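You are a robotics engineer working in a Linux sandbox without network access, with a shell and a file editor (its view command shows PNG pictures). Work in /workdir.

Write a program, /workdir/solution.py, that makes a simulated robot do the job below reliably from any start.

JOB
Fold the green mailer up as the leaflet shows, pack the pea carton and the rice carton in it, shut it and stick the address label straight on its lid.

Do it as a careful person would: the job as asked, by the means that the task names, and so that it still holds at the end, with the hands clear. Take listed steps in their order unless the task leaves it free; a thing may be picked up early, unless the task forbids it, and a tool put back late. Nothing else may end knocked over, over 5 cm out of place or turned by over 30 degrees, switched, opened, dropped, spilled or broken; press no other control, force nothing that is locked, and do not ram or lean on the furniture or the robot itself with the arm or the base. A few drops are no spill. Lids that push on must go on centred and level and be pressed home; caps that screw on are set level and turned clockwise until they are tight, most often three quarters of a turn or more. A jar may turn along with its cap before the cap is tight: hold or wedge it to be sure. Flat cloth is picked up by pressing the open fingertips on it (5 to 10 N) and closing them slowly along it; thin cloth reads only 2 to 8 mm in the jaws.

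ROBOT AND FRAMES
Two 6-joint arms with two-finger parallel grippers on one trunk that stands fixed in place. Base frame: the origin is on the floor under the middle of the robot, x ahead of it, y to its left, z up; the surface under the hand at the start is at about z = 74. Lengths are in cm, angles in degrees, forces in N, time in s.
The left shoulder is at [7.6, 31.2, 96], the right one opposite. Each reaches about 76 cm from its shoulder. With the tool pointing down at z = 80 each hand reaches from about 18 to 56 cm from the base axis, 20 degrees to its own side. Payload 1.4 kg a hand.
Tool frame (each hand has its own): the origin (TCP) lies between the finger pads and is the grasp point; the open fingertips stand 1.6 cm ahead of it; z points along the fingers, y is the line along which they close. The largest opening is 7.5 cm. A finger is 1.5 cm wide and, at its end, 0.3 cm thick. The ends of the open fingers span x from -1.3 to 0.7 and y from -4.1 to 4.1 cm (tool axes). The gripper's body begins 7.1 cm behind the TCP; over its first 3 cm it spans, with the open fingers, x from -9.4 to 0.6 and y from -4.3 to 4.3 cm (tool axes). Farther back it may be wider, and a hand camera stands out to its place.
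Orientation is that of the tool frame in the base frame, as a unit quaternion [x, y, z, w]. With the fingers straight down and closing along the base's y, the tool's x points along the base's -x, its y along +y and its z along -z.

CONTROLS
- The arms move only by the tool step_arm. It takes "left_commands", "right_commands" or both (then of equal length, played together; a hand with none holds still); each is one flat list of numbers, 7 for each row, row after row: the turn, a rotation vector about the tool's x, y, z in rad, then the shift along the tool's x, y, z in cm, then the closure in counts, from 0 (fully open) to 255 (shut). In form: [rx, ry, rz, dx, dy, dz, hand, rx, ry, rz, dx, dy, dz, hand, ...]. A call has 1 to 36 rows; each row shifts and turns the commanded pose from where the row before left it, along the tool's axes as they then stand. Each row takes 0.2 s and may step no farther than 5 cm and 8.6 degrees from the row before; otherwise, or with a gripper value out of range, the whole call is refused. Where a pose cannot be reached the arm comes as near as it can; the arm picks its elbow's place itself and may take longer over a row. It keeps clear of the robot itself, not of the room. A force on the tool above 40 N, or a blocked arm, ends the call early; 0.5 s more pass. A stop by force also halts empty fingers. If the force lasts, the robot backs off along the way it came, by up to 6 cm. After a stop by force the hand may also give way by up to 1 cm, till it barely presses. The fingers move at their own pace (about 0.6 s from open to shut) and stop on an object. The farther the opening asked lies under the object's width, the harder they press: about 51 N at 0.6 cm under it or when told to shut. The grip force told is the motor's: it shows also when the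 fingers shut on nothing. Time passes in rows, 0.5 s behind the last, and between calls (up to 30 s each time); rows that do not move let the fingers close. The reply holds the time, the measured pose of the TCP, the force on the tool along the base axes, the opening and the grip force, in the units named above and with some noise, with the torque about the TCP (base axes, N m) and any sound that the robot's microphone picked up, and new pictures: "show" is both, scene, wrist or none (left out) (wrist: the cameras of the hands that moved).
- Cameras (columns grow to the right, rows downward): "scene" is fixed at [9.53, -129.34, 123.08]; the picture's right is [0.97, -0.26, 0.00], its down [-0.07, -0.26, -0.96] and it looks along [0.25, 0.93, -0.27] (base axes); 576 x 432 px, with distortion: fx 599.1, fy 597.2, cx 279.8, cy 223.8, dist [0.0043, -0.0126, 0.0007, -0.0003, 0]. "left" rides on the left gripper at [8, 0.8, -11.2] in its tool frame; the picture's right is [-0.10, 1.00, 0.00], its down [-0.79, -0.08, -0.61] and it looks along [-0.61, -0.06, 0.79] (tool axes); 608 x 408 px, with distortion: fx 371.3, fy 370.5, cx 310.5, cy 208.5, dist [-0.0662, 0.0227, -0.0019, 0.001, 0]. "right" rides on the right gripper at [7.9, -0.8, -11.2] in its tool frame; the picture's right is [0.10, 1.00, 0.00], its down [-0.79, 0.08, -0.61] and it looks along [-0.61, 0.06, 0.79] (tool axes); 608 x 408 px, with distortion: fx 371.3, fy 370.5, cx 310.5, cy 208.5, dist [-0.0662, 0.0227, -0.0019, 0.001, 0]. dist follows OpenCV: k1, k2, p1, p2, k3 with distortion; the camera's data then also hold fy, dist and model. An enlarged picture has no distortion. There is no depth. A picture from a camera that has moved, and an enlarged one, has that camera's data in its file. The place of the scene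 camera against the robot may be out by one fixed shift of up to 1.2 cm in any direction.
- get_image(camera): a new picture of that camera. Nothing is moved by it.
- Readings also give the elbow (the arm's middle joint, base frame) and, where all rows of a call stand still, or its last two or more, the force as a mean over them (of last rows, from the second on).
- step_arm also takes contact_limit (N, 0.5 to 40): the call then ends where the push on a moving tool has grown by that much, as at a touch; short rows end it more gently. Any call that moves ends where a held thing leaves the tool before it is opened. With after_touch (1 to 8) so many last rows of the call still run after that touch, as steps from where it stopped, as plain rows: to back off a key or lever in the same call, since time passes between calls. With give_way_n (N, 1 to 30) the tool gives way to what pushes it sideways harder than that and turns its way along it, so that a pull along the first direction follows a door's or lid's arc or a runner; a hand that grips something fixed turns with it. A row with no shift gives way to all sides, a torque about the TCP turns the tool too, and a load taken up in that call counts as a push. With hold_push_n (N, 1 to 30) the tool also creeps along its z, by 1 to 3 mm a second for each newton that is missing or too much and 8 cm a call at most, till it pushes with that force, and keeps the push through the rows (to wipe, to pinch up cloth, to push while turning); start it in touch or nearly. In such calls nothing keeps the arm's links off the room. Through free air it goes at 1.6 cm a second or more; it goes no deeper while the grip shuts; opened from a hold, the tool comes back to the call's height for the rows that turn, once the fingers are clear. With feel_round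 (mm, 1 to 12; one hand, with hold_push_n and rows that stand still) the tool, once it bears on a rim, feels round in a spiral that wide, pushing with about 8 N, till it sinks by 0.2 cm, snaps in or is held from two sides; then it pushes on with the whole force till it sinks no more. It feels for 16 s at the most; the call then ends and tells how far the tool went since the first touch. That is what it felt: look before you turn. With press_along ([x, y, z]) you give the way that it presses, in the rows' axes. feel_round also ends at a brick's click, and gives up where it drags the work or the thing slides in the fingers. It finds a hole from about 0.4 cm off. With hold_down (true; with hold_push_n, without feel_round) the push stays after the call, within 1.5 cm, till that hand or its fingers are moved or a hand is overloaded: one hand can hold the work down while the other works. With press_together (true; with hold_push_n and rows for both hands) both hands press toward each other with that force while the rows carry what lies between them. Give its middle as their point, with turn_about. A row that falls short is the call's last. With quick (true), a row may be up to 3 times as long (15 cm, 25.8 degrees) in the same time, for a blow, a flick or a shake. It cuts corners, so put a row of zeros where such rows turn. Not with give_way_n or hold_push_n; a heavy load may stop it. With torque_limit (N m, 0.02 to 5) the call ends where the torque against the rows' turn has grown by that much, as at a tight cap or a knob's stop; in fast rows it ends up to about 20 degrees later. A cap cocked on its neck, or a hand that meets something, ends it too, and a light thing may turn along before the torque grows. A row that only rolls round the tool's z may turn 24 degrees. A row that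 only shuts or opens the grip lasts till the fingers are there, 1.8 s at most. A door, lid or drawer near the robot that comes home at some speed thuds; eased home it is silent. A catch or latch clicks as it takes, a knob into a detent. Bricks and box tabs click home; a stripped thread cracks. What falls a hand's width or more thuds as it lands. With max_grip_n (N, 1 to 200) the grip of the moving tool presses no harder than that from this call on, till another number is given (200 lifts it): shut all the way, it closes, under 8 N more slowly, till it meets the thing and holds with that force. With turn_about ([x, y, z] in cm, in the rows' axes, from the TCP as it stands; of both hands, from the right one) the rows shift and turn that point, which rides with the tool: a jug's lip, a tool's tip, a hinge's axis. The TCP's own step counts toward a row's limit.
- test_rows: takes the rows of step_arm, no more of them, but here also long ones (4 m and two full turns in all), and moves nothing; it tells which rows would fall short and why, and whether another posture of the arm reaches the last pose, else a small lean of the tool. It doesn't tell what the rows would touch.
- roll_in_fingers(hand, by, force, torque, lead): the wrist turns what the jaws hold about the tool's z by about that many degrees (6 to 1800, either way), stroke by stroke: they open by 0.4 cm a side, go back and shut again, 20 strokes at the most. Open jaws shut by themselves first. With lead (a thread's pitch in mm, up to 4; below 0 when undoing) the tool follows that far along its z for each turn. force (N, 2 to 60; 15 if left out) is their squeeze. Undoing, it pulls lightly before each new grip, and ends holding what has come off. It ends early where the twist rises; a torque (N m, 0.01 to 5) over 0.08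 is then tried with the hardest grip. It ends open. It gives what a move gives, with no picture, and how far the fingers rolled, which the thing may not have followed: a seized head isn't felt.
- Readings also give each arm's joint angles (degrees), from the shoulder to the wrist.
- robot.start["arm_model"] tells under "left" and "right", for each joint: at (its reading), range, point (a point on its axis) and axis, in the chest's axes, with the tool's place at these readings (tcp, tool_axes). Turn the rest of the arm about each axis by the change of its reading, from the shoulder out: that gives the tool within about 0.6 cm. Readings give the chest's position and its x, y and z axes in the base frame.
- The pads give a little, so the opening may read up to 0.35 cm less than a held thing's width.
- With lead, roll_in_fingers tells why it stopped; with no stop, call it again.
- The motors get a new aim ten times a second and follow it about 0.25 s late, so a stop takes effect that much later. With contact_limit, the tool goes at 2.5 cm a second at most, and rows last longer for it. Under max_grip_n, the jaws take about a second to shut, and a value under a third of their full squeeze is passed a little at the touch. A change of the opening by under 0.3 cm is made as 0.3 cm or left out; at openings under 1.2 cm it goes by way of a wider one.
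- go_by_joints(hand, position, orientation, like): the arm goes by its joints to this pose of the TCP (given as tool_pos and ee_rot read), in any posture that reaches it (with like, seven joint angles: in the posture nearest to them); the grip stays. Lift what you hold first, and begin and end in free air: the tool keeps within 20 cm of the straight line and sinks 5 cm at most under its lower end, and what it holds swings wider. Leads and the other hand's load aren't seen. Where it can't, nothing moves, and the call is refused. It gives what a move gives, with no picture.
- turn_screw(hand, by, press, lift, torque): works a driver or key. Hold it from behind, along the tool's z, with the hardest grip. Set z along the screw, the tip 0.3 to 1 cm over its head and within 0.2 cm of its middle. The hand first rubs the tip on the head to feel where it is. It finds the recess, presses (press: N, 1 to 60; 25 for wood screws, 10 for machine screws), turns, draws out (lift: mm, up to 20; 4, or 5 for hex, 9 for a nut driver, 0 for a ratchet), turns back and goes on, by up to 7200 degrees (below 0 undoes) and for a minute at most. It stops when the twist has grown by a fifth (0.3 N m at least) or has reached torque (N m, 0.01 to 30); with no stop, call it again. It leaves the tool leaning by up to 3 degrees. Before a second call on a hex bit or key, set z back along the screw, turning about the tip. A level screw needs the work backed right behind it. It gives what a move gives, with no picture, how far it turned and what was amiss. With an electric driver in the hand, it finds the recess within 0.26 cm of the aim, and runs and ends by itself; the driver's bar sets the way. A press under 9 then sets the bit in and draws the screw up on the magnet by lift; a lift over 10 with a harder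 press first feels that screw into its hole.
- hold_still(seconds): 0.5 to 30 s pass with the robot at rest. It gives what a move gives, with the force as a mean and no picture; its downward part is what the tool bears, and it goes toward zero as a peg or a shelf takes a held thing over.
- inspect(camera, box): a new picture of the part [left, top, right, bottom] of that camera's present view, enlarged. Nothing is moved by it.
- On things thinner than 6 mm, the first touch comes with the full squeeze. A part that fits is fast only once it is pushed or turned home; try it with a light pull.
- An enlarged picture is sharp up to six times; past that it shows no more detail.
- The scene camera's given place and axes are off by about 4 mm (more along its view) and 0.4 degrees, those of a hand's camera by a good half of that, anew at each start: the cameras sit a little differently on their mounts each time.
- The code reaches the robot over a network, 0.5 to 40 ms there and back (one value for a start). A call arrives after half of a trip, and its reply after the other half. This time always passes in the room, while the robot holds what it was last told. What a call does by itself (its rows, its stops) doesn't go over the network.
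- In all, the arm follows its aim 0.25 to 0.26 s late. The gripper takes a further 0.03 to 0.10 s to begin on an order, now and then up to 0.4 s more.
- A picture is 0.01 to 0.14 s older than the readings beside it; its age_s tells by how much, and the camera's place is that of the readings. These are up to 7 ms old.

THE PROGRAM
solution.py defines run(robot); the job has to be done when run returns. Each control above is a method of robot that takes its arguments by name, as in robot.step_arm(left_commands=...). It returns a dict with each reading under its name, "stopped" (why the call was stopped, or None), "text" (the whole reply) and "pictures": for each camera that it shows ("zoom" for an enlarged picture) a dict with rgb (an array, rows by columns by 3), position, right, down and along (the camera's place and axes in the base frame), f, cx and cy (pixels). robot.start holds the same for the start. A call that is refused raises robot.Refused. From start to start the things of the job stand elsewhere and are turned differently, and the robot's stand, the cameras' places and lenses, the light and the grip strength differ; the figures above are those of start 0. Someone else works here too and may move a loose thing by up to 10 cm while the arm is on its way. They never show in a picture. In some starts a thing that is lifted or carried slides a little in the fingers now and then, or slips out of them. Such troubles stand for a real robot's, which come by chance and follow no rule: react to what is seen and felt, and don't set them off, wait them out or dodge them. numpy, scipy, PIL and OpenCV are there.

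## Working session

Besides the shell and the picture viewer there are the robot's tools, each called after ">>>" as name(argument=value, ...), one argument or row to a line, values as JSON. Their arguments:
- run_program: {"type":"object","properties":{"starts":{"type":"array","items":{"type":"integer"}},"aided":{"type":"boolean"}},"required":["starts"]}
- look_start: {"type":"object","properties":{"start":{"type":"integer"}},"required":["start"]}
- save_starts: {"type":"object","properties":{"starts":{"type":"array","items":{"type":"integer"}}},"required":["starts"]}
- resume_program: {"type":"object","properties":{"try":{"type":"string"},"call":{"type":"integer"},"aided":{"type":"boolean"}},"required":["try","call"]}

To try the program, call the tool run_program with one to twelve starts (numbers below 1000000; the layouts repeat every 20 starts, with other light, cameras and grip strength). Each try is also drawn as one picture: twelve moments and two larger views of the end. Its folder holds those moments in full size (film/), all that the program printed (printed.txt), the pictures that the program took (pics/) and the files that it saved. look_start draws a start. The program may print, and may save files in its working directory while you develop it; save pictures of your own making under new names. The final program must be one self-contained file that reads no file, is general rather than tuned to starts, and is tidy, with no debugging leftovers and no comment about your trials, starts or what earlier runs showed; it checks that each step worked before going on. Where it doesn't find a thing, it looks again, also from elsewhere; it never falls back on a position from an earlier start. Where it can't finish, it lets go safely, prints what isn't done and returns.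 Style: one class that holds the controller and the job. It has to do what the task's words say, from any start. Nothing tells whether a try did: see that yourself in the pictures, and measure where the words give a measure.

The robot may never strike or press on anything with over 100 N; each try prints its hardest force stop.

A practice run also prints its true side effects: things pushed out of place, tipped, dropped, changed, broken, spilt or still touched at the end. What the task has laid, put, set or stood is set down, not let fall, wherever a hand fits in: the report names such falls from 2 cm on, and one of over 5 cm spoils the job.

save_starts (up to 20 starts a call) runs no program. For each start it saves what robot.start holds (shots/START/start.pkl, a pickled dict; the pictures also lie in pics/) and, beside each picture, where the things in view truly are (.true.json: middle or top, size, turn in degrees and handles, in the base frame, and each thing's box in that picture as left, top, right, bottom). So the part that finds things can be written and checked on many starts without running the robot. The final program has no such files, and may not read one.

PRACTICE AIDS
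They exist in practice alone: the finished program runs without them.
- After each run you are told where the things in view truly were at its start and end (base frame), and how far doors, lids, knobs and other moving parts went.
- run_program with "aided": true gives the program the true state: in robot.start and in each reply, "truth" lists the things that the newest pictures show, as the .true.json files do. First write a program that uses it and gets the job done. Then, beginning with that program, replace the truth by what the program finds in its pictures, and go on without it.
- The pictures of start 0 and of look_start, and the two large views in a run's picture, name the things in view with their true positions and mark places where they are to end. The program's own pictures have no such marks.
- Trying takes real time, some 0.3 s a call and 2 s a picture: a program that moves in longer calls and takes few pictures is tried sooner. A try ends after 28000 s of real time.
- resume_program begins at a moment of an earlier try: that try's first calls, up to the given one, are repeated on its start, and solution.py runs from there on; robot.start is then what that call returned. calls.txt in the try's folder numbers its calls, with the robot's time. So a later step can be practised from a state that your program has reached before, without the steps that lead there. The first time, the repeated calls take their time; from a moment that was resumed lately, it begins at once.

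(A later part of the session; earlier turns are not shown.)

```bash
cd /workdir; ls; ls tools; ls runs | tail -8; cat tools/lib2.py; cat tools/s1.py; cat tools/mk.sh
```

```text
pics
runs
shots
solution.py
start0
tools
blank.png
body.py
dry.py
ev.py
grip.py
kin.py
lib0.py
lib1.py
lib2.py
maps.py
mk.sh
ortho0.py
s1.py
tv.py
029_start6
030_start19
030_start3
031_start19
031_start3
032_start19
032_start3
032_start46
import json, pickle, time
import numpy as np, cv2
from scipy.spatial.transform import Rotation as Rot
np.set_printoptions(precision=1, suppress=True, linewidth=160)
DOWN=np.diag([-1.,1,-1]); MIR=np.diag([1.,-1,1])
def rz(a): return Rot.from_euler('z',a,degrees=True).as_matrix()
def ry(a): return Rot.from_euler('y',a,degrees=True).as_matrix()
def rx(a): return Rot.from_euler('x',a,degrees=True).as_matrix()
def sind(a): return np.sin(np.radians(a))
def cosd(a): return np.cos(np.radians(a))
def rot(axis,a):
    x,y,z=axis; c,s=np.cos(a),np.sin(a); C=1-c
    return np.array([[c+x*x*C,x*y*C-z*s,x*z*C+y*s],[y*x*C+z*s,c+y*y*C,y*z*C-x*s],[z*x*C-y*s,z*y*C+x*s,c+z*z*C]])
def logm(R):
    w=0.5*np.array([R[2,1]-R[1,2],R[0,2]-R[2,0],R[1,0]-R[0,1]]); s=np.linalg.norm(w); c=(np.trace(R)-1)/2
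    if s<1e-7: return w if c>0 else Rot.from_matrix(R).as_rotvec()
    return w*np.arctan2(s,c)/s
class Arm:
    def __init__(s,start,h):
        m=start['arm_model'][h]; k=[0,1,3,4,5,6]; s.k=k
        c=np.array(start['chest position'])
        s.q0=np.radians(np.array(m['at'])[k]); s.rng=np.radians(np.array(m['range'])[k])
        s.pt=np.array(m['point'])[k]+c; s.ax=np.array(m['axis'])[k]; s.ax/=np.linalg.norm(s.ax,axis=1)[:,None]
        s.tcp=np.array(m['tcp'])+c; s.R0=Rot.from_matrix(np.array(m['tool_axes']).T).as_matrix()
    def fk(s,q):
        R=np.eye(3); t=np.zeros(3); P=np.zeros((6,3)); A=np.zeros((6,3))
        for i in range(6):
            P[i]=R@s.pt[i]+t; A[i]=R@s.ax[i]
            Ri=rot(s.ax[i],q[i]-s.q0[i]); t=t+R@(s.pt[i]-Ri@s.pt[i]); R=R@Ri
        return R@s.tcp+t,R@s.R0,P,A
    def ik(s,p,R,q,it=40):
        q=q.copy()
        for _ in range(it):
            p1,R1,P,A=s.fk(q)
            e=np.r_[p-p1,15*logm(R@R1.T)]
            if e@e<1e-4: break
            J=np.vstack([np.cross(A,p1-P).T,15*A.T])
            dq=np.linalg.solve(J.T@J+1.0*np.eye(6),J.T@e)
            q=q+dq*min(1,0.4/np.abs(dq).max())
            q[2]=np.clip(q[2],-0.1,3.1)
        mar=np.degrees(np.minimum(q-s.rng[:,0],s.rng[:,1]-q))
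        return q,np.sqrt(e@e),mar
KQ=np.array([70,75,80,11,11,10.])
def H(fwd=0,inw=0,yaw=0): return ry(-fwd)@rx(inw)@rz(yaw)@DOWN
def P(q,R,w=0.,f=0,n=1,z=1.6,x=0.,F=(0,0,0)):
    """right-hand terms; f=+-1: point is on the pad of the finger at tool +-y"""
    return (np.array(q,float),R,w,np.array([x,f*w/2,z]),n,np.array(F,float))
HANDS=('left','right')
class C:
    def __init__(s,robot):
        s.robot=robot; s.r=robot.start if 'left_tool_pos' in robot.start else robot.hold_still(seconds=0.5)
        s.cmd={h:s.pose(h) for h in HANDS}
        s.w={h:s.r[h+'_width'] for h in HANDS}; s.off={h:np.array([0,0,1.6]) for h in HANDS}
        s.arm={h:Arm(robot.start,h) for h in HANDS}; s.q={h:np.radians(np.array(s.r[h+'_joint angles'])[s.arm[h].k]) for h in HANDS}
        s.hist={h:[] for h in HANDS}; s.log=[]; s.T={}; r=robot.get_image(camera='scene'); s.upd(r); s.scene=r['pictures']['scene']; s.snaps=[]; s.frame(); s.n=1
    def upd(s,r):
        for t in r.get('truth',[]) or []: s.T[t['name']]=t
    def pose(s,h): return np.array(s.r[h+'_tool_pos'],float), Rot.from_quat(s.r[h+'_ee_rot']).as_matrix()
    def shape(s,**a):
        if type(s.robot).__name__=='Dry': s.robot.ang.update(a)
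    def frame(s):
        m=s.T['green mailer']; s.phi=m['yaw']+90; s.o=np.array([m['centre'][0],m['centre'][1],74.]); s.M=rz(s.phi)
    def W(s,u,v,z): return s.o+s.M@np.array([u,v,z],float)
    def world(s,h,wp):
        q,R,w,off,n,F=wp
        if h=='left': q=MIR@q; R=MIR@R@MIR; off=MIR@off; F=MIR@F
        R=s.M@R; s.off[h]=off; tip=s.W(*q); p=tip-R@off; a=s.arm[h]
        j=s.q[h]=a.ik(p,R,s.q[h],100)[0]; p0,R0,Pj,Aj=a.fk(j)
        if type(s.robot).__name__=='Dry': s.robot.want[h]=j
        dq=np.cross(Aj,tip-Pj)@(s.M@F)/100/KQ; dq[1]+=0.008; s.hist[h].append((j.copy(),F.copy()))
        p1,R1,_,_=a.fk(j+dq)
        return p+p1-p0,R1@R0.T@R,w,n
    def use(s,h): s.A=h; s.B=HANDS[h=='left']
    def go(s,A=(),B=(),left=(),right=(),step=3,turn=7,show='none',**kw):
        if A or B: left,right=(A,B) if s.A=='left' else (B,A)
        ways={h:[s.world(h,w) for w in v] for h,v in (('left',left),('right',right)) if v}
        rs={h:[] for h in ways}
        for i in range(max(len(v) for v in ways.values())):
            n=1; seg={}
            for h,v in ways.items():
                p1,R1,w,k=v[min(i,len(v)-1)]; p,R=s.cmd[h]
                rv=Rot.from_matrix(R.T@R1).as_rotvec(); seg[h]=(p1,R1,w,rv)
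                n=int(max(n,k if i<len(v) else 1,np.ceil(np.linalg.norm(p1-p)/step),np.ceil(np.degrees(np.linalg.norm(rv))/turn)))
            for h,(p1,R1,w,rv) in seg.items():
                p,R=s.cmd[h]; d=(p1-p)/n; w0=s.w[h]
                for j in range(n):
                    rs[h].append(list(rv/n)+list(R.T@d)+[int(round(255*(1-np.clip(w0+(w-w0)*(j+1)/n,0,7.5)/7.5)))]); R=R@Rot.from_rotvec(rv/n).as_matrix()
                s.cmd[h]=(p1,R1); s.w[h]=w
        n=max(len(v) for v in rs.values())
        for i in range(0,n,36):
            a={h+'_commands':[float(x) for r in v[i:i+36] for x in r] for h,v in rs.items()}
            s.r=s.robot.step_arm(show=show if i+36>=n else 'none',**a,**kw); s.upd(s.r); s.n+=1
            bad=[l for l in s.r['text'].split('\n') if any(k in l for k in ('reach','short','sound','heard','click','left the','thud'))]
            if bad: print('   !!',[b[:260] for b in bad])
            if i+36>=n:
                for h in ways: s.log.append((h,s.hist[h][-4:],np.radians(np.array(s.r[h+'_joint angles'])[s.arm[h].k]),s.r[h+'_wrist_force']))
                if type(s.robot).__name__!='Dry': pickle.dump(s.log,open('log.pkl','wb'))
            if s.r['stopped'] or any('reach' in b for b in bad):
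                print('STOP',s.r['stopped']); s.cmd={h:s.pose(h) for h in s.cmd}; return False
        return True
    def where(s,h):
        p,R=s.pose(h); q=s.M.T@(p+R@s.off[h]-s.o)
        return MIR@q if h=='left' else q
    def tilt(s,h):
        z=s.M.T@s.pose(h)[1][:,2]; z=MIR@z if h=='left' else z
        return np.round(np.degrees([np.arctan2(z[0],-z[2]),np.arcsin(z[1])])).astype(int)
    def force(s,h):
        q=s.M.T@np.array(s.r[h+'_wrist_force']); return MIR@q if h=='left' else q
    def say(s,tag,*hs):
        if type(s.robot).__name__=='Dry': return
        hs=[getattr(s,h) if len(h)==1 else h for h in hs]
        print(tag,*[f"{h[0].upper()}{s.where(h)} F{np.round(s.force(h)).astype(int)} w{s.r[h+'_width']:.2f} t{s.tilt(h)}" for h in hs])
    def zoom(s,Pt,size):
        c=s.scene
        d=np.array(Pt)-c['position']; z=d@c['along']
        u=c['f']*(d@c['right'])/z+c['cx']; v=c['f']*(d@c['down'])/z+c['cy']; w=c['f']*size/z/2
        u=np.clip(u,w,576-w); v=np.clip(v,.75*w,432-.75*w)
        r=s.robot.inspect(camera='scene',box=[int(max(0,u-w)),int(max(0,v-.75*w)),int(min(576,u+w)),int(min(432,v+.75*w))]); s.upd(r); s.n+=1
        return r['pictures']['zoom']['rgb']
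    def ang(s,n): return s.T.get('green mailer '+n,{}).get('now',0)
    def angles(s):
        return ' '.join(''.join(w[0] for w in n[13:].split())+'='+str(round(t['now'])) for n,t in sorted(s.T.items()) if 'now' in t and abs(t['now'])>2.5)
    def snap(s,tag,cam='scene',q=(0,0,5),size=48,box=None):
        if type(s.robot).__name__=='Dry': return print('--',tag)
        if cam=='scene': im=s.zoom(s.W(*q),size)
        elif box: r=s.robot.inspect(camera=cam,box=list(box)); s.upd(r); im=r['pictures']['zoom']['rgb']; s.n+=1
        else: r=s.robot.get_image(camera=cam); s.upd(r); im=r['pictures'][cam]['rgb']; s.n+=1
        m=s.T['green mailer']
        print(f'[{s.n}]',tag,s.angles(),'|',*m['centre'][:2],m['yaw']+90,m['tilt'] or '')
        im=cv2.resize(im,(448,320),interpolation=cv2.INTER_AREA); im=(255*(im/255.)**0.75).astype('u1'); cv2.putText(im,tag,(5,20),0,0.7,(255,255,0),2)
        s.snaps.append(im); s.sheet()
    def sheet(s,name='sheet.png'):
        ims=list(s.snaps)[-12:]; cols=3 if len(ims)<=9 else 4
        while len(ims)%cols: ims.append(ims[0]*0)
        cv2.imwrite(name,np.vstack([np.hstack(ims[i:i+cols]) for i in range(0,len(ims),cols)])[...,::-1])
def V(*a): return np.array(a,float)
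def stage1(c,top=146,hold=10):
    c.use('right' if c.o[1]>0 else 'left')
    RR=lambda t,i=0:H(t,i,90); v=-5
    RL=H(8,25,35); hq=V(8.6,-5,0.3)
    arc=lambda a,r=17.6:V(6.15-r*cosd(a),v,r*sind(a))
    frc=lambda a,N,T:N*V(cosd(a),0.2,-sind(a))+T*V(sind(a),0,cosd(a))
    c.go(B=[P(hq+(0,-8,12),RL),P(hq+(0,0,2),RL)],A=[P((-13,v-6,14),RR(5),7,1),P((-13,v,2.5),RR(5,5),7,1)])
    c.go(B=[P(hq,RL,n=3),P(hq,RL,F=(0,0,-18),n=6)],A=[P((-13,v,2),RR(5,5),7,1),P((-12.8,v,0),RR(5,5),7,1,n=3,F=(0,0,-1))])
    c.go(A=[P(arc(0),RR(5,5),7,1,n=6,F=(11,1,-3)),P(arc(0),RR(5,5),7,1,n=2,F=(10,1,-1))]); c.say('edge','A','B')
    c.go(A=[P(arc(a),RR(5-0.55*a,5),7,1,n=3,F=frc(a,N,2)) for a,N in ((3,9),(8,9),(14,9),(21,8),(29,8))]); c.say('up','A'); c.snap('up')
    c.go(A=[P(arc(20),RR(-5,5),7,1,n=2,F=frc(20,4,0)),P(arc(13),RR(0,5),7,1,n=2),P(arc(12,20),RR(10,5),7,1,n=2)]); c.snap('rest')
    v=-6.5; T=RR(34,45); d=2.6*V(sind(34),0,-cosd(34))-V(0.1,0,0.1)
    c.go(A=[P((-12,v-2,8),T,6,1),P((-12.5,v,1.2),T,6,1),P((-10,v,1.2),T,6,1,n=3)]+[P(arc(a)+d,T,6,1,n=2,F=frc(a,0,2)) for a in (15,25,36,48)]); c.say('under','A')
    c.go(A=[P(arc(48)+d,T,0,1,n=5,F=frc(48,0,2)),P(arc(48)+d,T,0,1,n=2,F=frc(48,0,2))]); c.say('pinch','A'); c.snap('pinch')
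    c.go(B=[P(hq+(0,0,0),RL,n=3),P(hq+(3,-3,6),RL),P(hq+(0,-20,14),RL)])
    wall=lambda a,t,f,w=0,r=2.7,n=2,b=0:P(arc(a,12.3)+V(-r*cosd(t),0,0.15+r*sind(t))+b*RR(90-t,45)[:,2],RR(90-t,45),w,0,n=n,F=(0,0,-f))
    c.go(A=[wall(38,60,3),wall(28,65,4),wall(17,70,4),wall(7,75,4),wall(0,80,5),wall(0,90,5)]); c.say('down','A'); c.snap('down')
    c.go(A=[wall(0,t,5) for t in np.linspace(100,top,5)]); c.say('fold','A'); c.snap('fold')
    c.robot.hold_still(seconds=hold); c.n+=1
    c.go(A=[wall(0,t,3) for t in np.linspace(top-10,87,5)]+[wall(0,87,1,w=4,n=4),wall(0,87,0,w=4,b=-8)]); c.snap('front')
#!/bin/bash
cat /workdir/tools/lib2.py - > /workdir/solution.py
```

```bash
cd /workdir; cat tools/ev.py; cat tools/dry.py
```

```text
import sys,pickle; sys.path.insert(0,'/workdir/tools')
from body import *
import lib2; from lib2 import H,sind,cosd,rz,MIR
st=pickle.load(open('/workdir/shots/9/start.pkl','rb')); AR={h:Arm(st,h) for h in('left','right')}
def V(*a): return np.array(a,float)
def pose(h,q,R,w=0,f=0,o=(39,0),phi=0,q0=None):
    off=V(0,f*w/2,1.6); q=V(*q)
    if h=='left': q=MIR@q; R=MIR@R@MIR; off=MIR@off
    M=rz(phi); R=M@R; p=V(*o,74)+M@q-R@off; a=AR[h]
    j,e,m=a.ik(p,R,a.q0 if q0 is None else q0,150)
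    if q0 is None and (e>0.1 or m.min()<0):
        j=a.q0; R0=a.R0; rv=Rot.from_matrix(R0.T@R).as_rotvec()
        for t in np.linspace(.1,1,10): j,e,m=a.ik(a.tcp+(p-a.tcp)*t,R0@Rot.from_rotvec(rv*t).as_matrix(),j,60)
    S=spheres(a,j,w,h)
    plat=boxgap(S,V(5,0,82.5),np.eye(3),V(12,45,2.5),('upper','fore'))
    low=min((s[:,2]-s[:,3]).min()-74 for n,s in S.items() if n!='finger')
    return dict(q=j,e=e,m=m.min() if e<0.1 else -99,j=m.argmin()+1,plat=plat[0],low=low,S=S)
def brief(r): return 'm%4.0f j%d pl%4.1f lo%4.1f'%(r['m'],r['j'],r['plat'],r['low'])
"""dry.py x y [phi] [file] : kinematic dry run of solution.py"""
import sys,pickle,importlib.util; sys.path.insert(0,'/workdir/tools')
from body import *
def ry_(a): return Rot.from_euler('y',a,degrees=True).as_matrix()
def rx_(a): return Rot.from_euler('x',a,degrees=True).as_matrix()
class Dry:
    class Refused(Exception): pass
    def __init__(s,x,y,phi=0):
        s.start=pickle.load(open('/workdir/shots/9/start.pkl','rb')); s.want={}; s.ang={}; s.o=np.array([x,y,74.]); s.M=Rot.from_euler('z',phi,degrees=True).as_matrix()
        s.truth=[dict(name='green mailer',centre=[x,y,74.1],yaw=phi-90,tilt=0)]
        s.A={h:Arm(s.start,h) for h in ('left','right')}; s.q={h:a.q0 for h,a in s.A.items()}; s.w={h:7.5 for h in s.A}; s.t=0; s.n=0
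        s.c={h:(np.array(s.start[h+'_tool_pos']),Rot.from_quat(s.start[h+'_ee_rot']).as_matrix()) for h in s.A}
    def reply(s):
        r=dict(s.start,truth=s.truth,text='',stopped=None,clock=s.t)
        for h in s.A: r[h+'_tool_pos']=s.c[h][0]; r[h+'_ee_rot']=Rot.from_matrix(s.c[h][1]).as_quat(); r[h+'_width']=s.w[h]; r[h+'_grasp_force']=0
        return r
    def get_image(s,**k): return s.reply()
    def hold_still(s,seconds): s.t+=seconds; return s.reply()
    def panels(s):
        if 'back' not in s.ang: return {}
        R=ry_(-s.ang['back']); o=np.array([6.15,0,.15])+R@[5.35,0,0]; R=R@ry_(-s.ang.get('lid',0)); f=o+R@[12,0,0]; Rf=R@ry_(-s.ang.get('flap',0))
        B={'lid':(o+R@[6,0,0],R,(6,9.3,.15)),'flap':(f+Rf@[2.35,0,0],Rf,(2.35,8.8,.15))}
        for g in (1,-1):
            Rw=R@rx_(g*s.ang.get('wing',0)); B['wing%d'%g]=(o+R@[6.5,9.3*g,0]+Rw@[0,2.17*g,0],Rw,(4,2.17,.15))
        return {n:(s.o+s.M@c,s.M@R,np.array(hf)) for n,(c,R,hf) in B.items()}
    def step_arm(s,left_commands=None,right_commands=None,**k):
        rows={h:np.reshape(v,(-1,7)) for h,v in (('left',left_commands),('right',right_commands)) if v}; worst={}; s.n+=1
        def note(key,v,lim,txt):
            if v<lim and v<worst.get(key,(1e9,))[0]: worst[key]=(v,txt)
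        n=len(next(iter(rows.values()))); s.t+=0.2*n+0.5
        for i in range(n):
            for h,v in rows.items():
                p,R=s.c[h]; s.c[h]=(p+R@v[i,3:6],R@Rot.from_rotvec(v[i,:3]).as_matrix()); s.w[h]=7.5*(1-v[i,6]/255)
                s.q[h],e,m=s.A[h].ik(*s.c[h],s.q[h]); note(h+' ik',-e,-0.1,f'r{i}'); note(h+' joint',m.min(),2,f'j{m.argmin()+1} r{i}')
            if i%2 and i<n-1: continue
            S={h:spheres(s.A[h],s.q[h],s.w[h],h) for h in s.A}
            g=gap(*[{k:v for k,v in S[h].items() if k in('wrist','m5','m4','fore')} for h in S]); note('arms',g[0],3,g[1]+f' r{i}')
            g=gap(*S.values()); note('touch',g[0],1,g[1]+f' r{i}')
            for h in rows:
                g=boxgap(S[h],np.array([5,0,82.5]),np.eye(3),np.array([12,45,2.5]),('upper','fore')); note(h+' platform',g[0],1.2,g[1]+f' r{i}')
                pass
            for h in S:
                for nm,b in s.panels().items():
                    g=boxgap(S[h],*b,('finger',) if s.ang.get('touch') else ()); note(h+' '+nm,g[0],0.5,g[1]+f' r{i}')
        if worst: print(f'  call {s.n}:','; '.join(f'{k} {v:.1f} {t}' for k,(v,t) in worst.items()))
        return s.reply()
if __name__=='__main__':
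    sp=importlib.util.spec_from_file_location('sol','/workdir/solution.py'); m=importlib.util.module_from_spec(sp); sp.loader.exec_module(m)
    for a in sys.argv[1:]:
        print('==',a); d=Dry(*map(float,a.split(','))); m.run(d); print('t',round(d.t))
```

View /workdir/start0/pics/000_scene.png

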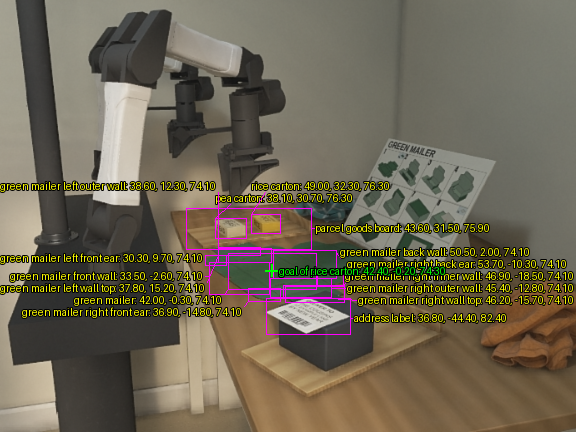

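View /workdir/tools/blank.png

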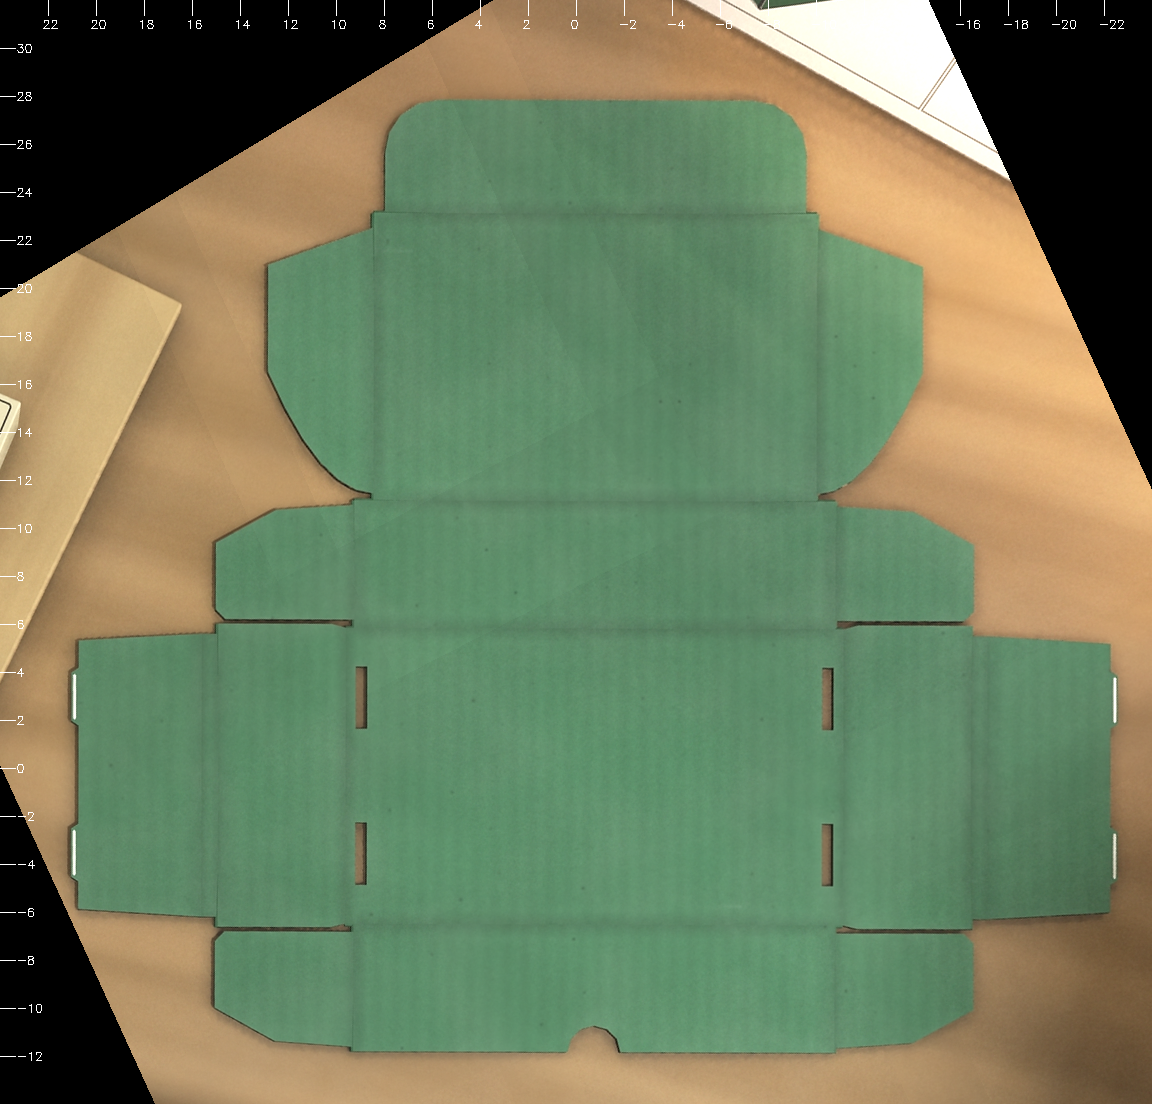

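```bash
cd /workdir; cat tools/body.py; cat solution.py | tail -40; ls runs/032_start3; python3 -c "
import json
t=json.load(open('shots/3/pics/'+[f for f in __import__('os').listdir('shots/3/pics') if 'scene' in f and 'true' in f][0]))
print(json.dumps(t)[:3500])"
```

```text
import numpy as np
from kin import *
def line(a,b,r,n): return [(*(np.array(a)+(np.array(b)-np.array(a))*t),r) for t in np.linspace(0,1,n)]
def spheres(a,q,w,h):
    """name -> (n,4) spheres in base frame"""
    p,R,P,A=a.fk(q); o={}
    def tool(n,L): L=np.array(L,float); o[n]=np.c_[L[:,:3]@R.T+p,L[:,3]]
    f=[]
    for s in (1,-1):
        y=lambda t:s*(w/2+t)
        f+=line((0.3,y(.15),1.3),(-0.4,y(1),-5.5),0,6)+line((-0.4,y(.15),1.3),(-8.4,y(1),-5.5),0,8)+line((0,y(.15),1.3),(-4.4,y(1),-5.5),0,6)
    f=np.array(f); f[:,3]=0.3+(1.3-f[:,2])/6.8*0.7; tool('finger',f)
    tool('body',[(x,y,-7.5,1.5) for x in np.linspace(-8.2,-0.6,5) for y in np.linspace(-3.2,3.2,4)]+[(-8,0,-10,1.4)])
    tool('wrist',line((-4.4,0,-10),(-4.4,0,-17),2.9,5))
    cy=0.8 if h=='left' else -0.8
    tool('cam',[(8,cy,-11.2,1.7)]+line((-1,0,-11.5),(7,cy,-11.3),0.6,6))
    c=P[4]+A[4]*3.95; up=(P[3]-c); up-=A[3]*(up@A[3]); up/=np.linalg.norm(up)
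    o['m5']=np.array(line(c-A[4]*4,c-A[4]*6.3,3.2,3)+line(c-A[4]*4+up*2,c-A[4]*6+up*2,2.4,2)+line(c+up*3.5,c+up*3.5+A[4]*2,2.2,2))
    o['m4']=np.array(line(P[3]-A[3]*1.2,P[3]+A[3]*1.2,3.5,3))
    d=P[3]-P[2]; d/=np.linalg.norm(d); n=np.cross(A[3],d); n*=np.sign(n[2])
    o['fore']=np.array(line(P[3]-d*4,P[2]+n*4,3.5,9)); o['upper']=np.array(line(P[1],P[2],3.7,8))
    return o
def gap(o1,o2):
    best=(99,'')
    for n,a in o1.items():
        for m,b in o2.items():
            d=(np.linalg.norm(a[:,None,:3]-b[None,:,:3],axis=-1)-a[:,None,3]-b[None,:,3]).min()
            if d<best[0]: best=(d,n+'-'+m)
    return best
def boxgap(o,c,R,half,skip=()):
    best=(99,'')
    for n,a in o.items():
        if n in skip: continue
        d=np.abs((a[:,:3]-c)@R)-half; d=(np.linalg.norm(np.maximum(d,0),axis=1)+np.minimum(d.max(1),0)-a[:,3]).min()
        if d<best[0]: best=(d,n)
    return best
        d=np.array(Pt)-c['position']; z=d@c['along']
        u=c['f']*(d@c['right'])/z+c['cx']; v=c['f']*(d@c['down'])/z+c['cy']; w=c['f']*size/z/2
        u=np.clip(u,w,576-w); v=np.clip(v,.75*w,432-.75*w)
        r=s.robot.inspect(camera='scene',box=[int(max(0,u-w)),int(max(0,v-.75*w)),int(min(576,u+w)),int(min(432,v+.75*w))]); s.upd(r); s.n+=1
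        return r['pictures']['zoom']['rgb']
    def ang(s,n): return s.T.get('green mailer '+n,{}).get('now',0)
    def angles(s):
        return ' '.join(''.join(w[0] for w in n[13:].split())+'='+str(round(t['now'])) for n,t in sorted(s.T.items()) if 'now' in t and abs(t['now'])>2.5)
    def snap(s,tag,cam='scene',q=(0,0,5),size=48,box=None):
        if type(s.robot).__name__=='Dry': return print('--',tag)
        if cam=='scene': im=s.zoom(s.W(*q),size)
        elif box: r=s.robot.inspect(camera=cam,box=list(box)); s.upd(r); im=r['pictures']['zoom']['rgb']; s.n+=1
        else: r=s.robot.get_image(camera=cam); s.upd(r); im=r['pictures'][cam]['rgb']; s.n+=1
        m=s.T['green mailer']
        print(f'[{s.n}]',tag,s.angles(),'|',*m['centre'][:2],m['yaw']+90,m['tilt'] or '')
        im=cv2.resize(im,(448,320),interpolation=cv2.INTER_AREA); im=(255*(im/255.)**0.75).astype('u1'); cv2.putText(im,tag,(5,20),0,0.7,(255,255,0),2)
        s.snaps.append(im); s.sheet()
    def sheet(s,name='sheet.png'):
        ims=list(s.snaps)[-12:]; cols=3 if len(ims)<=9 else 4
        while len(ims)%cols: ims.append(ims[0]*0)
        cv2.imwrite(name,np.vstack([np.hstack(ims[i:i+cols]) for i in range(0,len(ims),cols)])[...,::-1])
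def V(*a): return np.array(a,float)
def run(robot):
    c=C(robot); c.use('right' if c.o[1]>0 else 'left')
    RR=lambda t,i=0:H(t,i,90); v=-5
    RL=H(5,30,20); hq=V(8.6,-3,0.3); out=[]
    c.go(B=[P(hq+(0,-8,12),RL),P(hq+(0,0,2),RL)],A=[P((-13,v-6,14),RR(5),7,1),P((-13,v,2.5),RR(3,5),7,1)])
    c.go(B=[P(hq,RL,n=3),P(hq,RL,F=(0,0,-27),n=8)])
    for i in (0,6):
      for N in (5,8,12):
        c.upd(robot.get_image(camera='scene')) if type(robot).__name__!='Dry' else 0; c.frame(); l=f'i{i} N{N}:'
        for t in (0,4,8,13):
            R=RR(t,i); e=(-11.45,v,0)
            c.go(A=[P((-13,v,1.2),R,7,1),P((-12.6,v,0),R,7,1,n=3,F=(0,0,-1)),P(e,R,7,1,n=4,F=(N+2,0.2*N,-2)),P(e,R,7,1,n=2,F=(N,0.2*N,-1))])
            a=c.where(c.A); f=c.force(c.A)
            c.go(A=[P((-11.3,v,2.6),R,7,1,n=7,F=(N,0.2*N,1.5))]); b=c.where(c.A)
            l+=f' | t{t} {a[0]:.1f},{a[2]:.1f} F{f[0]:.0f},{f[2]:.0f} d{b[0]-a[0]:.1f}'+('OK' if b[0]-a[0]<0.7 else '  ')
            c.go(A=[P((-11.45,v,0.8),R,7,1,n=3,F=(2,0,0)),P((-13,v,1.2),R,7,1)])
        out.append(l)
    print('\n'.join(out))
calls.txt
film
film.png
log.pkl
pics
printed.txt
solution.py
{"time_s": 0.0, "things": [{"name": "green mailer", "centre": [42.6, -6.7, 74.1], "size": [20.6, 12.3, 0.3], "yaw": -88.0, "tilt": 0, "foot_top_z": [74.0, 74.3], "box": [180, 266, 297, 331]}, {"name": "pea carton", "centre": [46.2, 39.7, 76.3], "size": [9.5, 5.4, 2.8], "yaw": -172.0, "tilt": 0, "foot_top_z": [74.9, 77.7], "box": [163, 193, 211, 216]}, {"name": "green mailer inside", "top": [43.0, -6.6, 74.3], "size": [16.2, 9.6], "yaw": -88.0}, {"name": "rice carton", "centre": [47.1, 28.8, 76.3], "size": [9.5, 5.4, 2.8], "yaw": -179.0, "tilt": 0, "foot_top_z": [74.9, 77.7], "box": [178, 206, 228, 228]}, {"name": "address label", "centre": [44.4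, -45.5, 82.4], "size": [10.0, 9.2, 0.0], "yaw": -83.0, "tilt": 0, "foot_top_z": [82.3, 82.5], "box": [305, 337, 437, 409]}, {"name": "green mailer right front ear", "centre": [34.4, -19.7, 74.1], "handles": [[34.9, -21.9, 74.1]], "moves": "turns", "axis": [-1.0, -0.04, 0.0], "pivot": [34.1, -17.0, 74.1], "now": -0.0, "shut_open": [90.0, 0.0], "box": [185, 329, 229, 354]}, {"name": "green mailer right outer wall", "centre": [43.1, -19.7, 74.1], "moves": "turns", "axis": [-1.0, -0.04, 0.0], "pivot": [43.0, -17.0, 74.1], "now": 0.0, "shut_open": [90.0, 0.0], "box": [219, 314, 314, 349]}, {"name": "green mailer right wall top", "centre": [43.2, -22.6, 74.1], "moves": "turns", "axis": [-1.0, -0.04, 0.0], "pivot": [43.2, -22.3, 74.1], "now": 0.0, "shut_open": [90.0, 0.0], "box": [235, 329, 313, 349]}, {"name": "green mailer right inner wall", "centre": [43.3, -25.6, 74.1], "handles": [[43.4, -27.4, 74.1]], "moves": "turns", "axis": [-1.0, -0.04, 0.0], "pivot": [43.2, -23.0, 74.1], "now": 0.0, "shut_open": [90.0, 0.0], "box": [236, 332, 327, 369]}, {"name": "green mailer front wall", "centre": [33.8, -7.0, 74.1], "moves": "turns", "axis": [-0.04, 1.0, 0.0], "pivot": [36.4, -6.9, 74.1], "now": 0.0, "shut_open": [90.0, 0.0], "box": [150, 278, 219, 337]}, {"name": "green mailer left front ear", "centre": [33.4, 5.7, 74.1], "handles": [[33.7, 7.9, 74.1]], "moves": "turns", "axis": [1.0, 0.04, 0.0], "pivot": [33.3, 3.0, 74.1], "now": -0.0, "shut_open": [90.0, 0.0], "box": [149, 266, 179, 282]}, {"name": "green mailer right back ear", "centre": [51.7, -19.0, 74.1], "handles": [[51.4, -21.3, 74.1]], "moves": "turns", "axis": [-1.0, -0.04, 0.0], "pivot": [51.8, -16.3, 74.1], "now": 0.0, "shut_open": [90.0, 0.0], "box": [298, 307, 334, 330]}, {"name": "green mailer left inner wall", "centre":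 [41.8, 12.2, 74.1], "handles": [[41.8, 14.1, 74.1]], "moves": "turns", "axis": [1.0, 0.04, 0.0], "pivot": [41.9, 9.6, 74.1], "now": 0.0, "shut_open": [90.0, 0.0], "box": [167, 247, 233, 265]}, {"name": "green mailer left wall top", "centre": [41.9, 9.3, 74.1], "moves": "turns", "axis": [1.0, 0.04, 0.0], "pivot": [42.0, 9.0, 74.1], "now": 0.0, "shut_open": [90.0, 0.0], "box": [173, 255, 234, 266]}, {"name": "green mailer left outer wall", "centre": [42.1, 6.3, 74.1], "moves": "turns", "axis": [1.0, 0.04, 0.0], "pivot": [42.2, 3.7, 74.1], "now": 0.0, "shut_open": [90.0, 0.0], "box": [171, 256, 246, 278]}, {"name": "green mailer back wall", "centre": [51.4, -6.3, 74.1], "moves": "turns", "axis": [0.04, -1.0, 0.0], "pivot": [48.7, -6.4, 74.1], "now": -0.0, "shut_open": [90.0, 0.0], "box": [248, 263, 326, 314]}]}
```

```bash
cd /workdir; cat tools/tv.py; ls shots/0 shots/0/pics; cat tools/kin.py | head -20
```

```text
import sys,pickle,json,glob,numpy as np,cv2
def ortho(p,x0=15,x1=75,y0=-55,y1=55,k=4,z=74):
    X,Y=np.meshgrid(np.arange(x1,x0,-1/k),np.arange(y1,y0,-1/k),indexing='ij'); d=np.stack([X,Y,X*0+z],-1)-p['position']
    Z=d@p['along']; u=p['f']*(d@p['right'])/Z+p['cx']; v=p['f']*(d@p['down'])/Z+p['cy']; u[Z<0]=-1
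    return cv2.remap(p['rgb'],u.astype('f4'),v.astype('f4'),1)
if __name__=='__main__':
    ims=[]
    for s in sys.argv[1:]:
        im=ortho(pickle.load(open(f'shots/{s}/start.pkl','rb'))['pictures']['scene']).copy()
        for x in range(20,75,10): cv2.line(im,(0,(75-x)*4),(12,(75-x)*4),(255,255,0))
        cv2.putText(im,s,(20,20),0,0.7,(255,255,0),2); ims.append(im)
    cv2.imwrite('/tmp/a.png',np.vstack([np.hstack(ims[i:i+4]) for i in range(0,len(ims),4)])[...,::-1])
shots/0:
pics
start.pkl

shots/0/pics:
000_left.json
000_left.png
000_left.true.json
000_right.json
000_right.png
000_right.true.json
000_scene.json
000_scene.png
000_scene.true.json
import numpy as np
from scipy.spatial.transform import Rotation as Rot
def rot(axis,a):
    x,y,z=axis; c,s=np.cos(a),np.sin(a); C=1-c
    return np.array([[c+x*x*C,x*y*C-z*s,x*z*C+y*s],[y*x*C+z*s,c+y*y*C,y*z*C-x*s],[z*x*C-y*s,z*y*C+x*s,c+z*z*C]])
def logm(R):
    w=0.5*np.array([R[2,1]-R[1,2],R[0,2]-R[2,0],R[1,0]-R[0,1]]); s=np.linalg.norm(w); c=(np.trace(R)-1)/2
    if s<1e-7: return w if c>0 else Rot.from_matrix(R).as_rotvec()
    return w*np.arctan2(s,c)/s
class Arm:
    def __init__(s,start,h):
        m=start['arm_model'][h]; k=[0,1,3,4,5,6]; s.k=k
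        c=np.array(start['chest position'])
        s.q0=np.radians(np.array(m['at'])[k]); s.rng=np.radians(np.array(m['range'])[k])
        s.pt=np.array(m['point'])[k]+c; s.ax=np.array(m['axis'])[k]; s.ax/=np.linalg.norm(s.ax,axis=1)[:,None]
        s.tcp=np.array(m['tcp'])+c; s.R0=Rot.from_matrix(np.array(m['tool_axes']).T).as_matrix()
    def fk(s,q):
        R=np.eye(3); t=np.zeros(3); P=np.zeros((6,3)); A=np.zeros((6,3))
        for i in range(6):
            P[i]=R@s.pt[i]+t; A[i]=R@s.ax[i]
```

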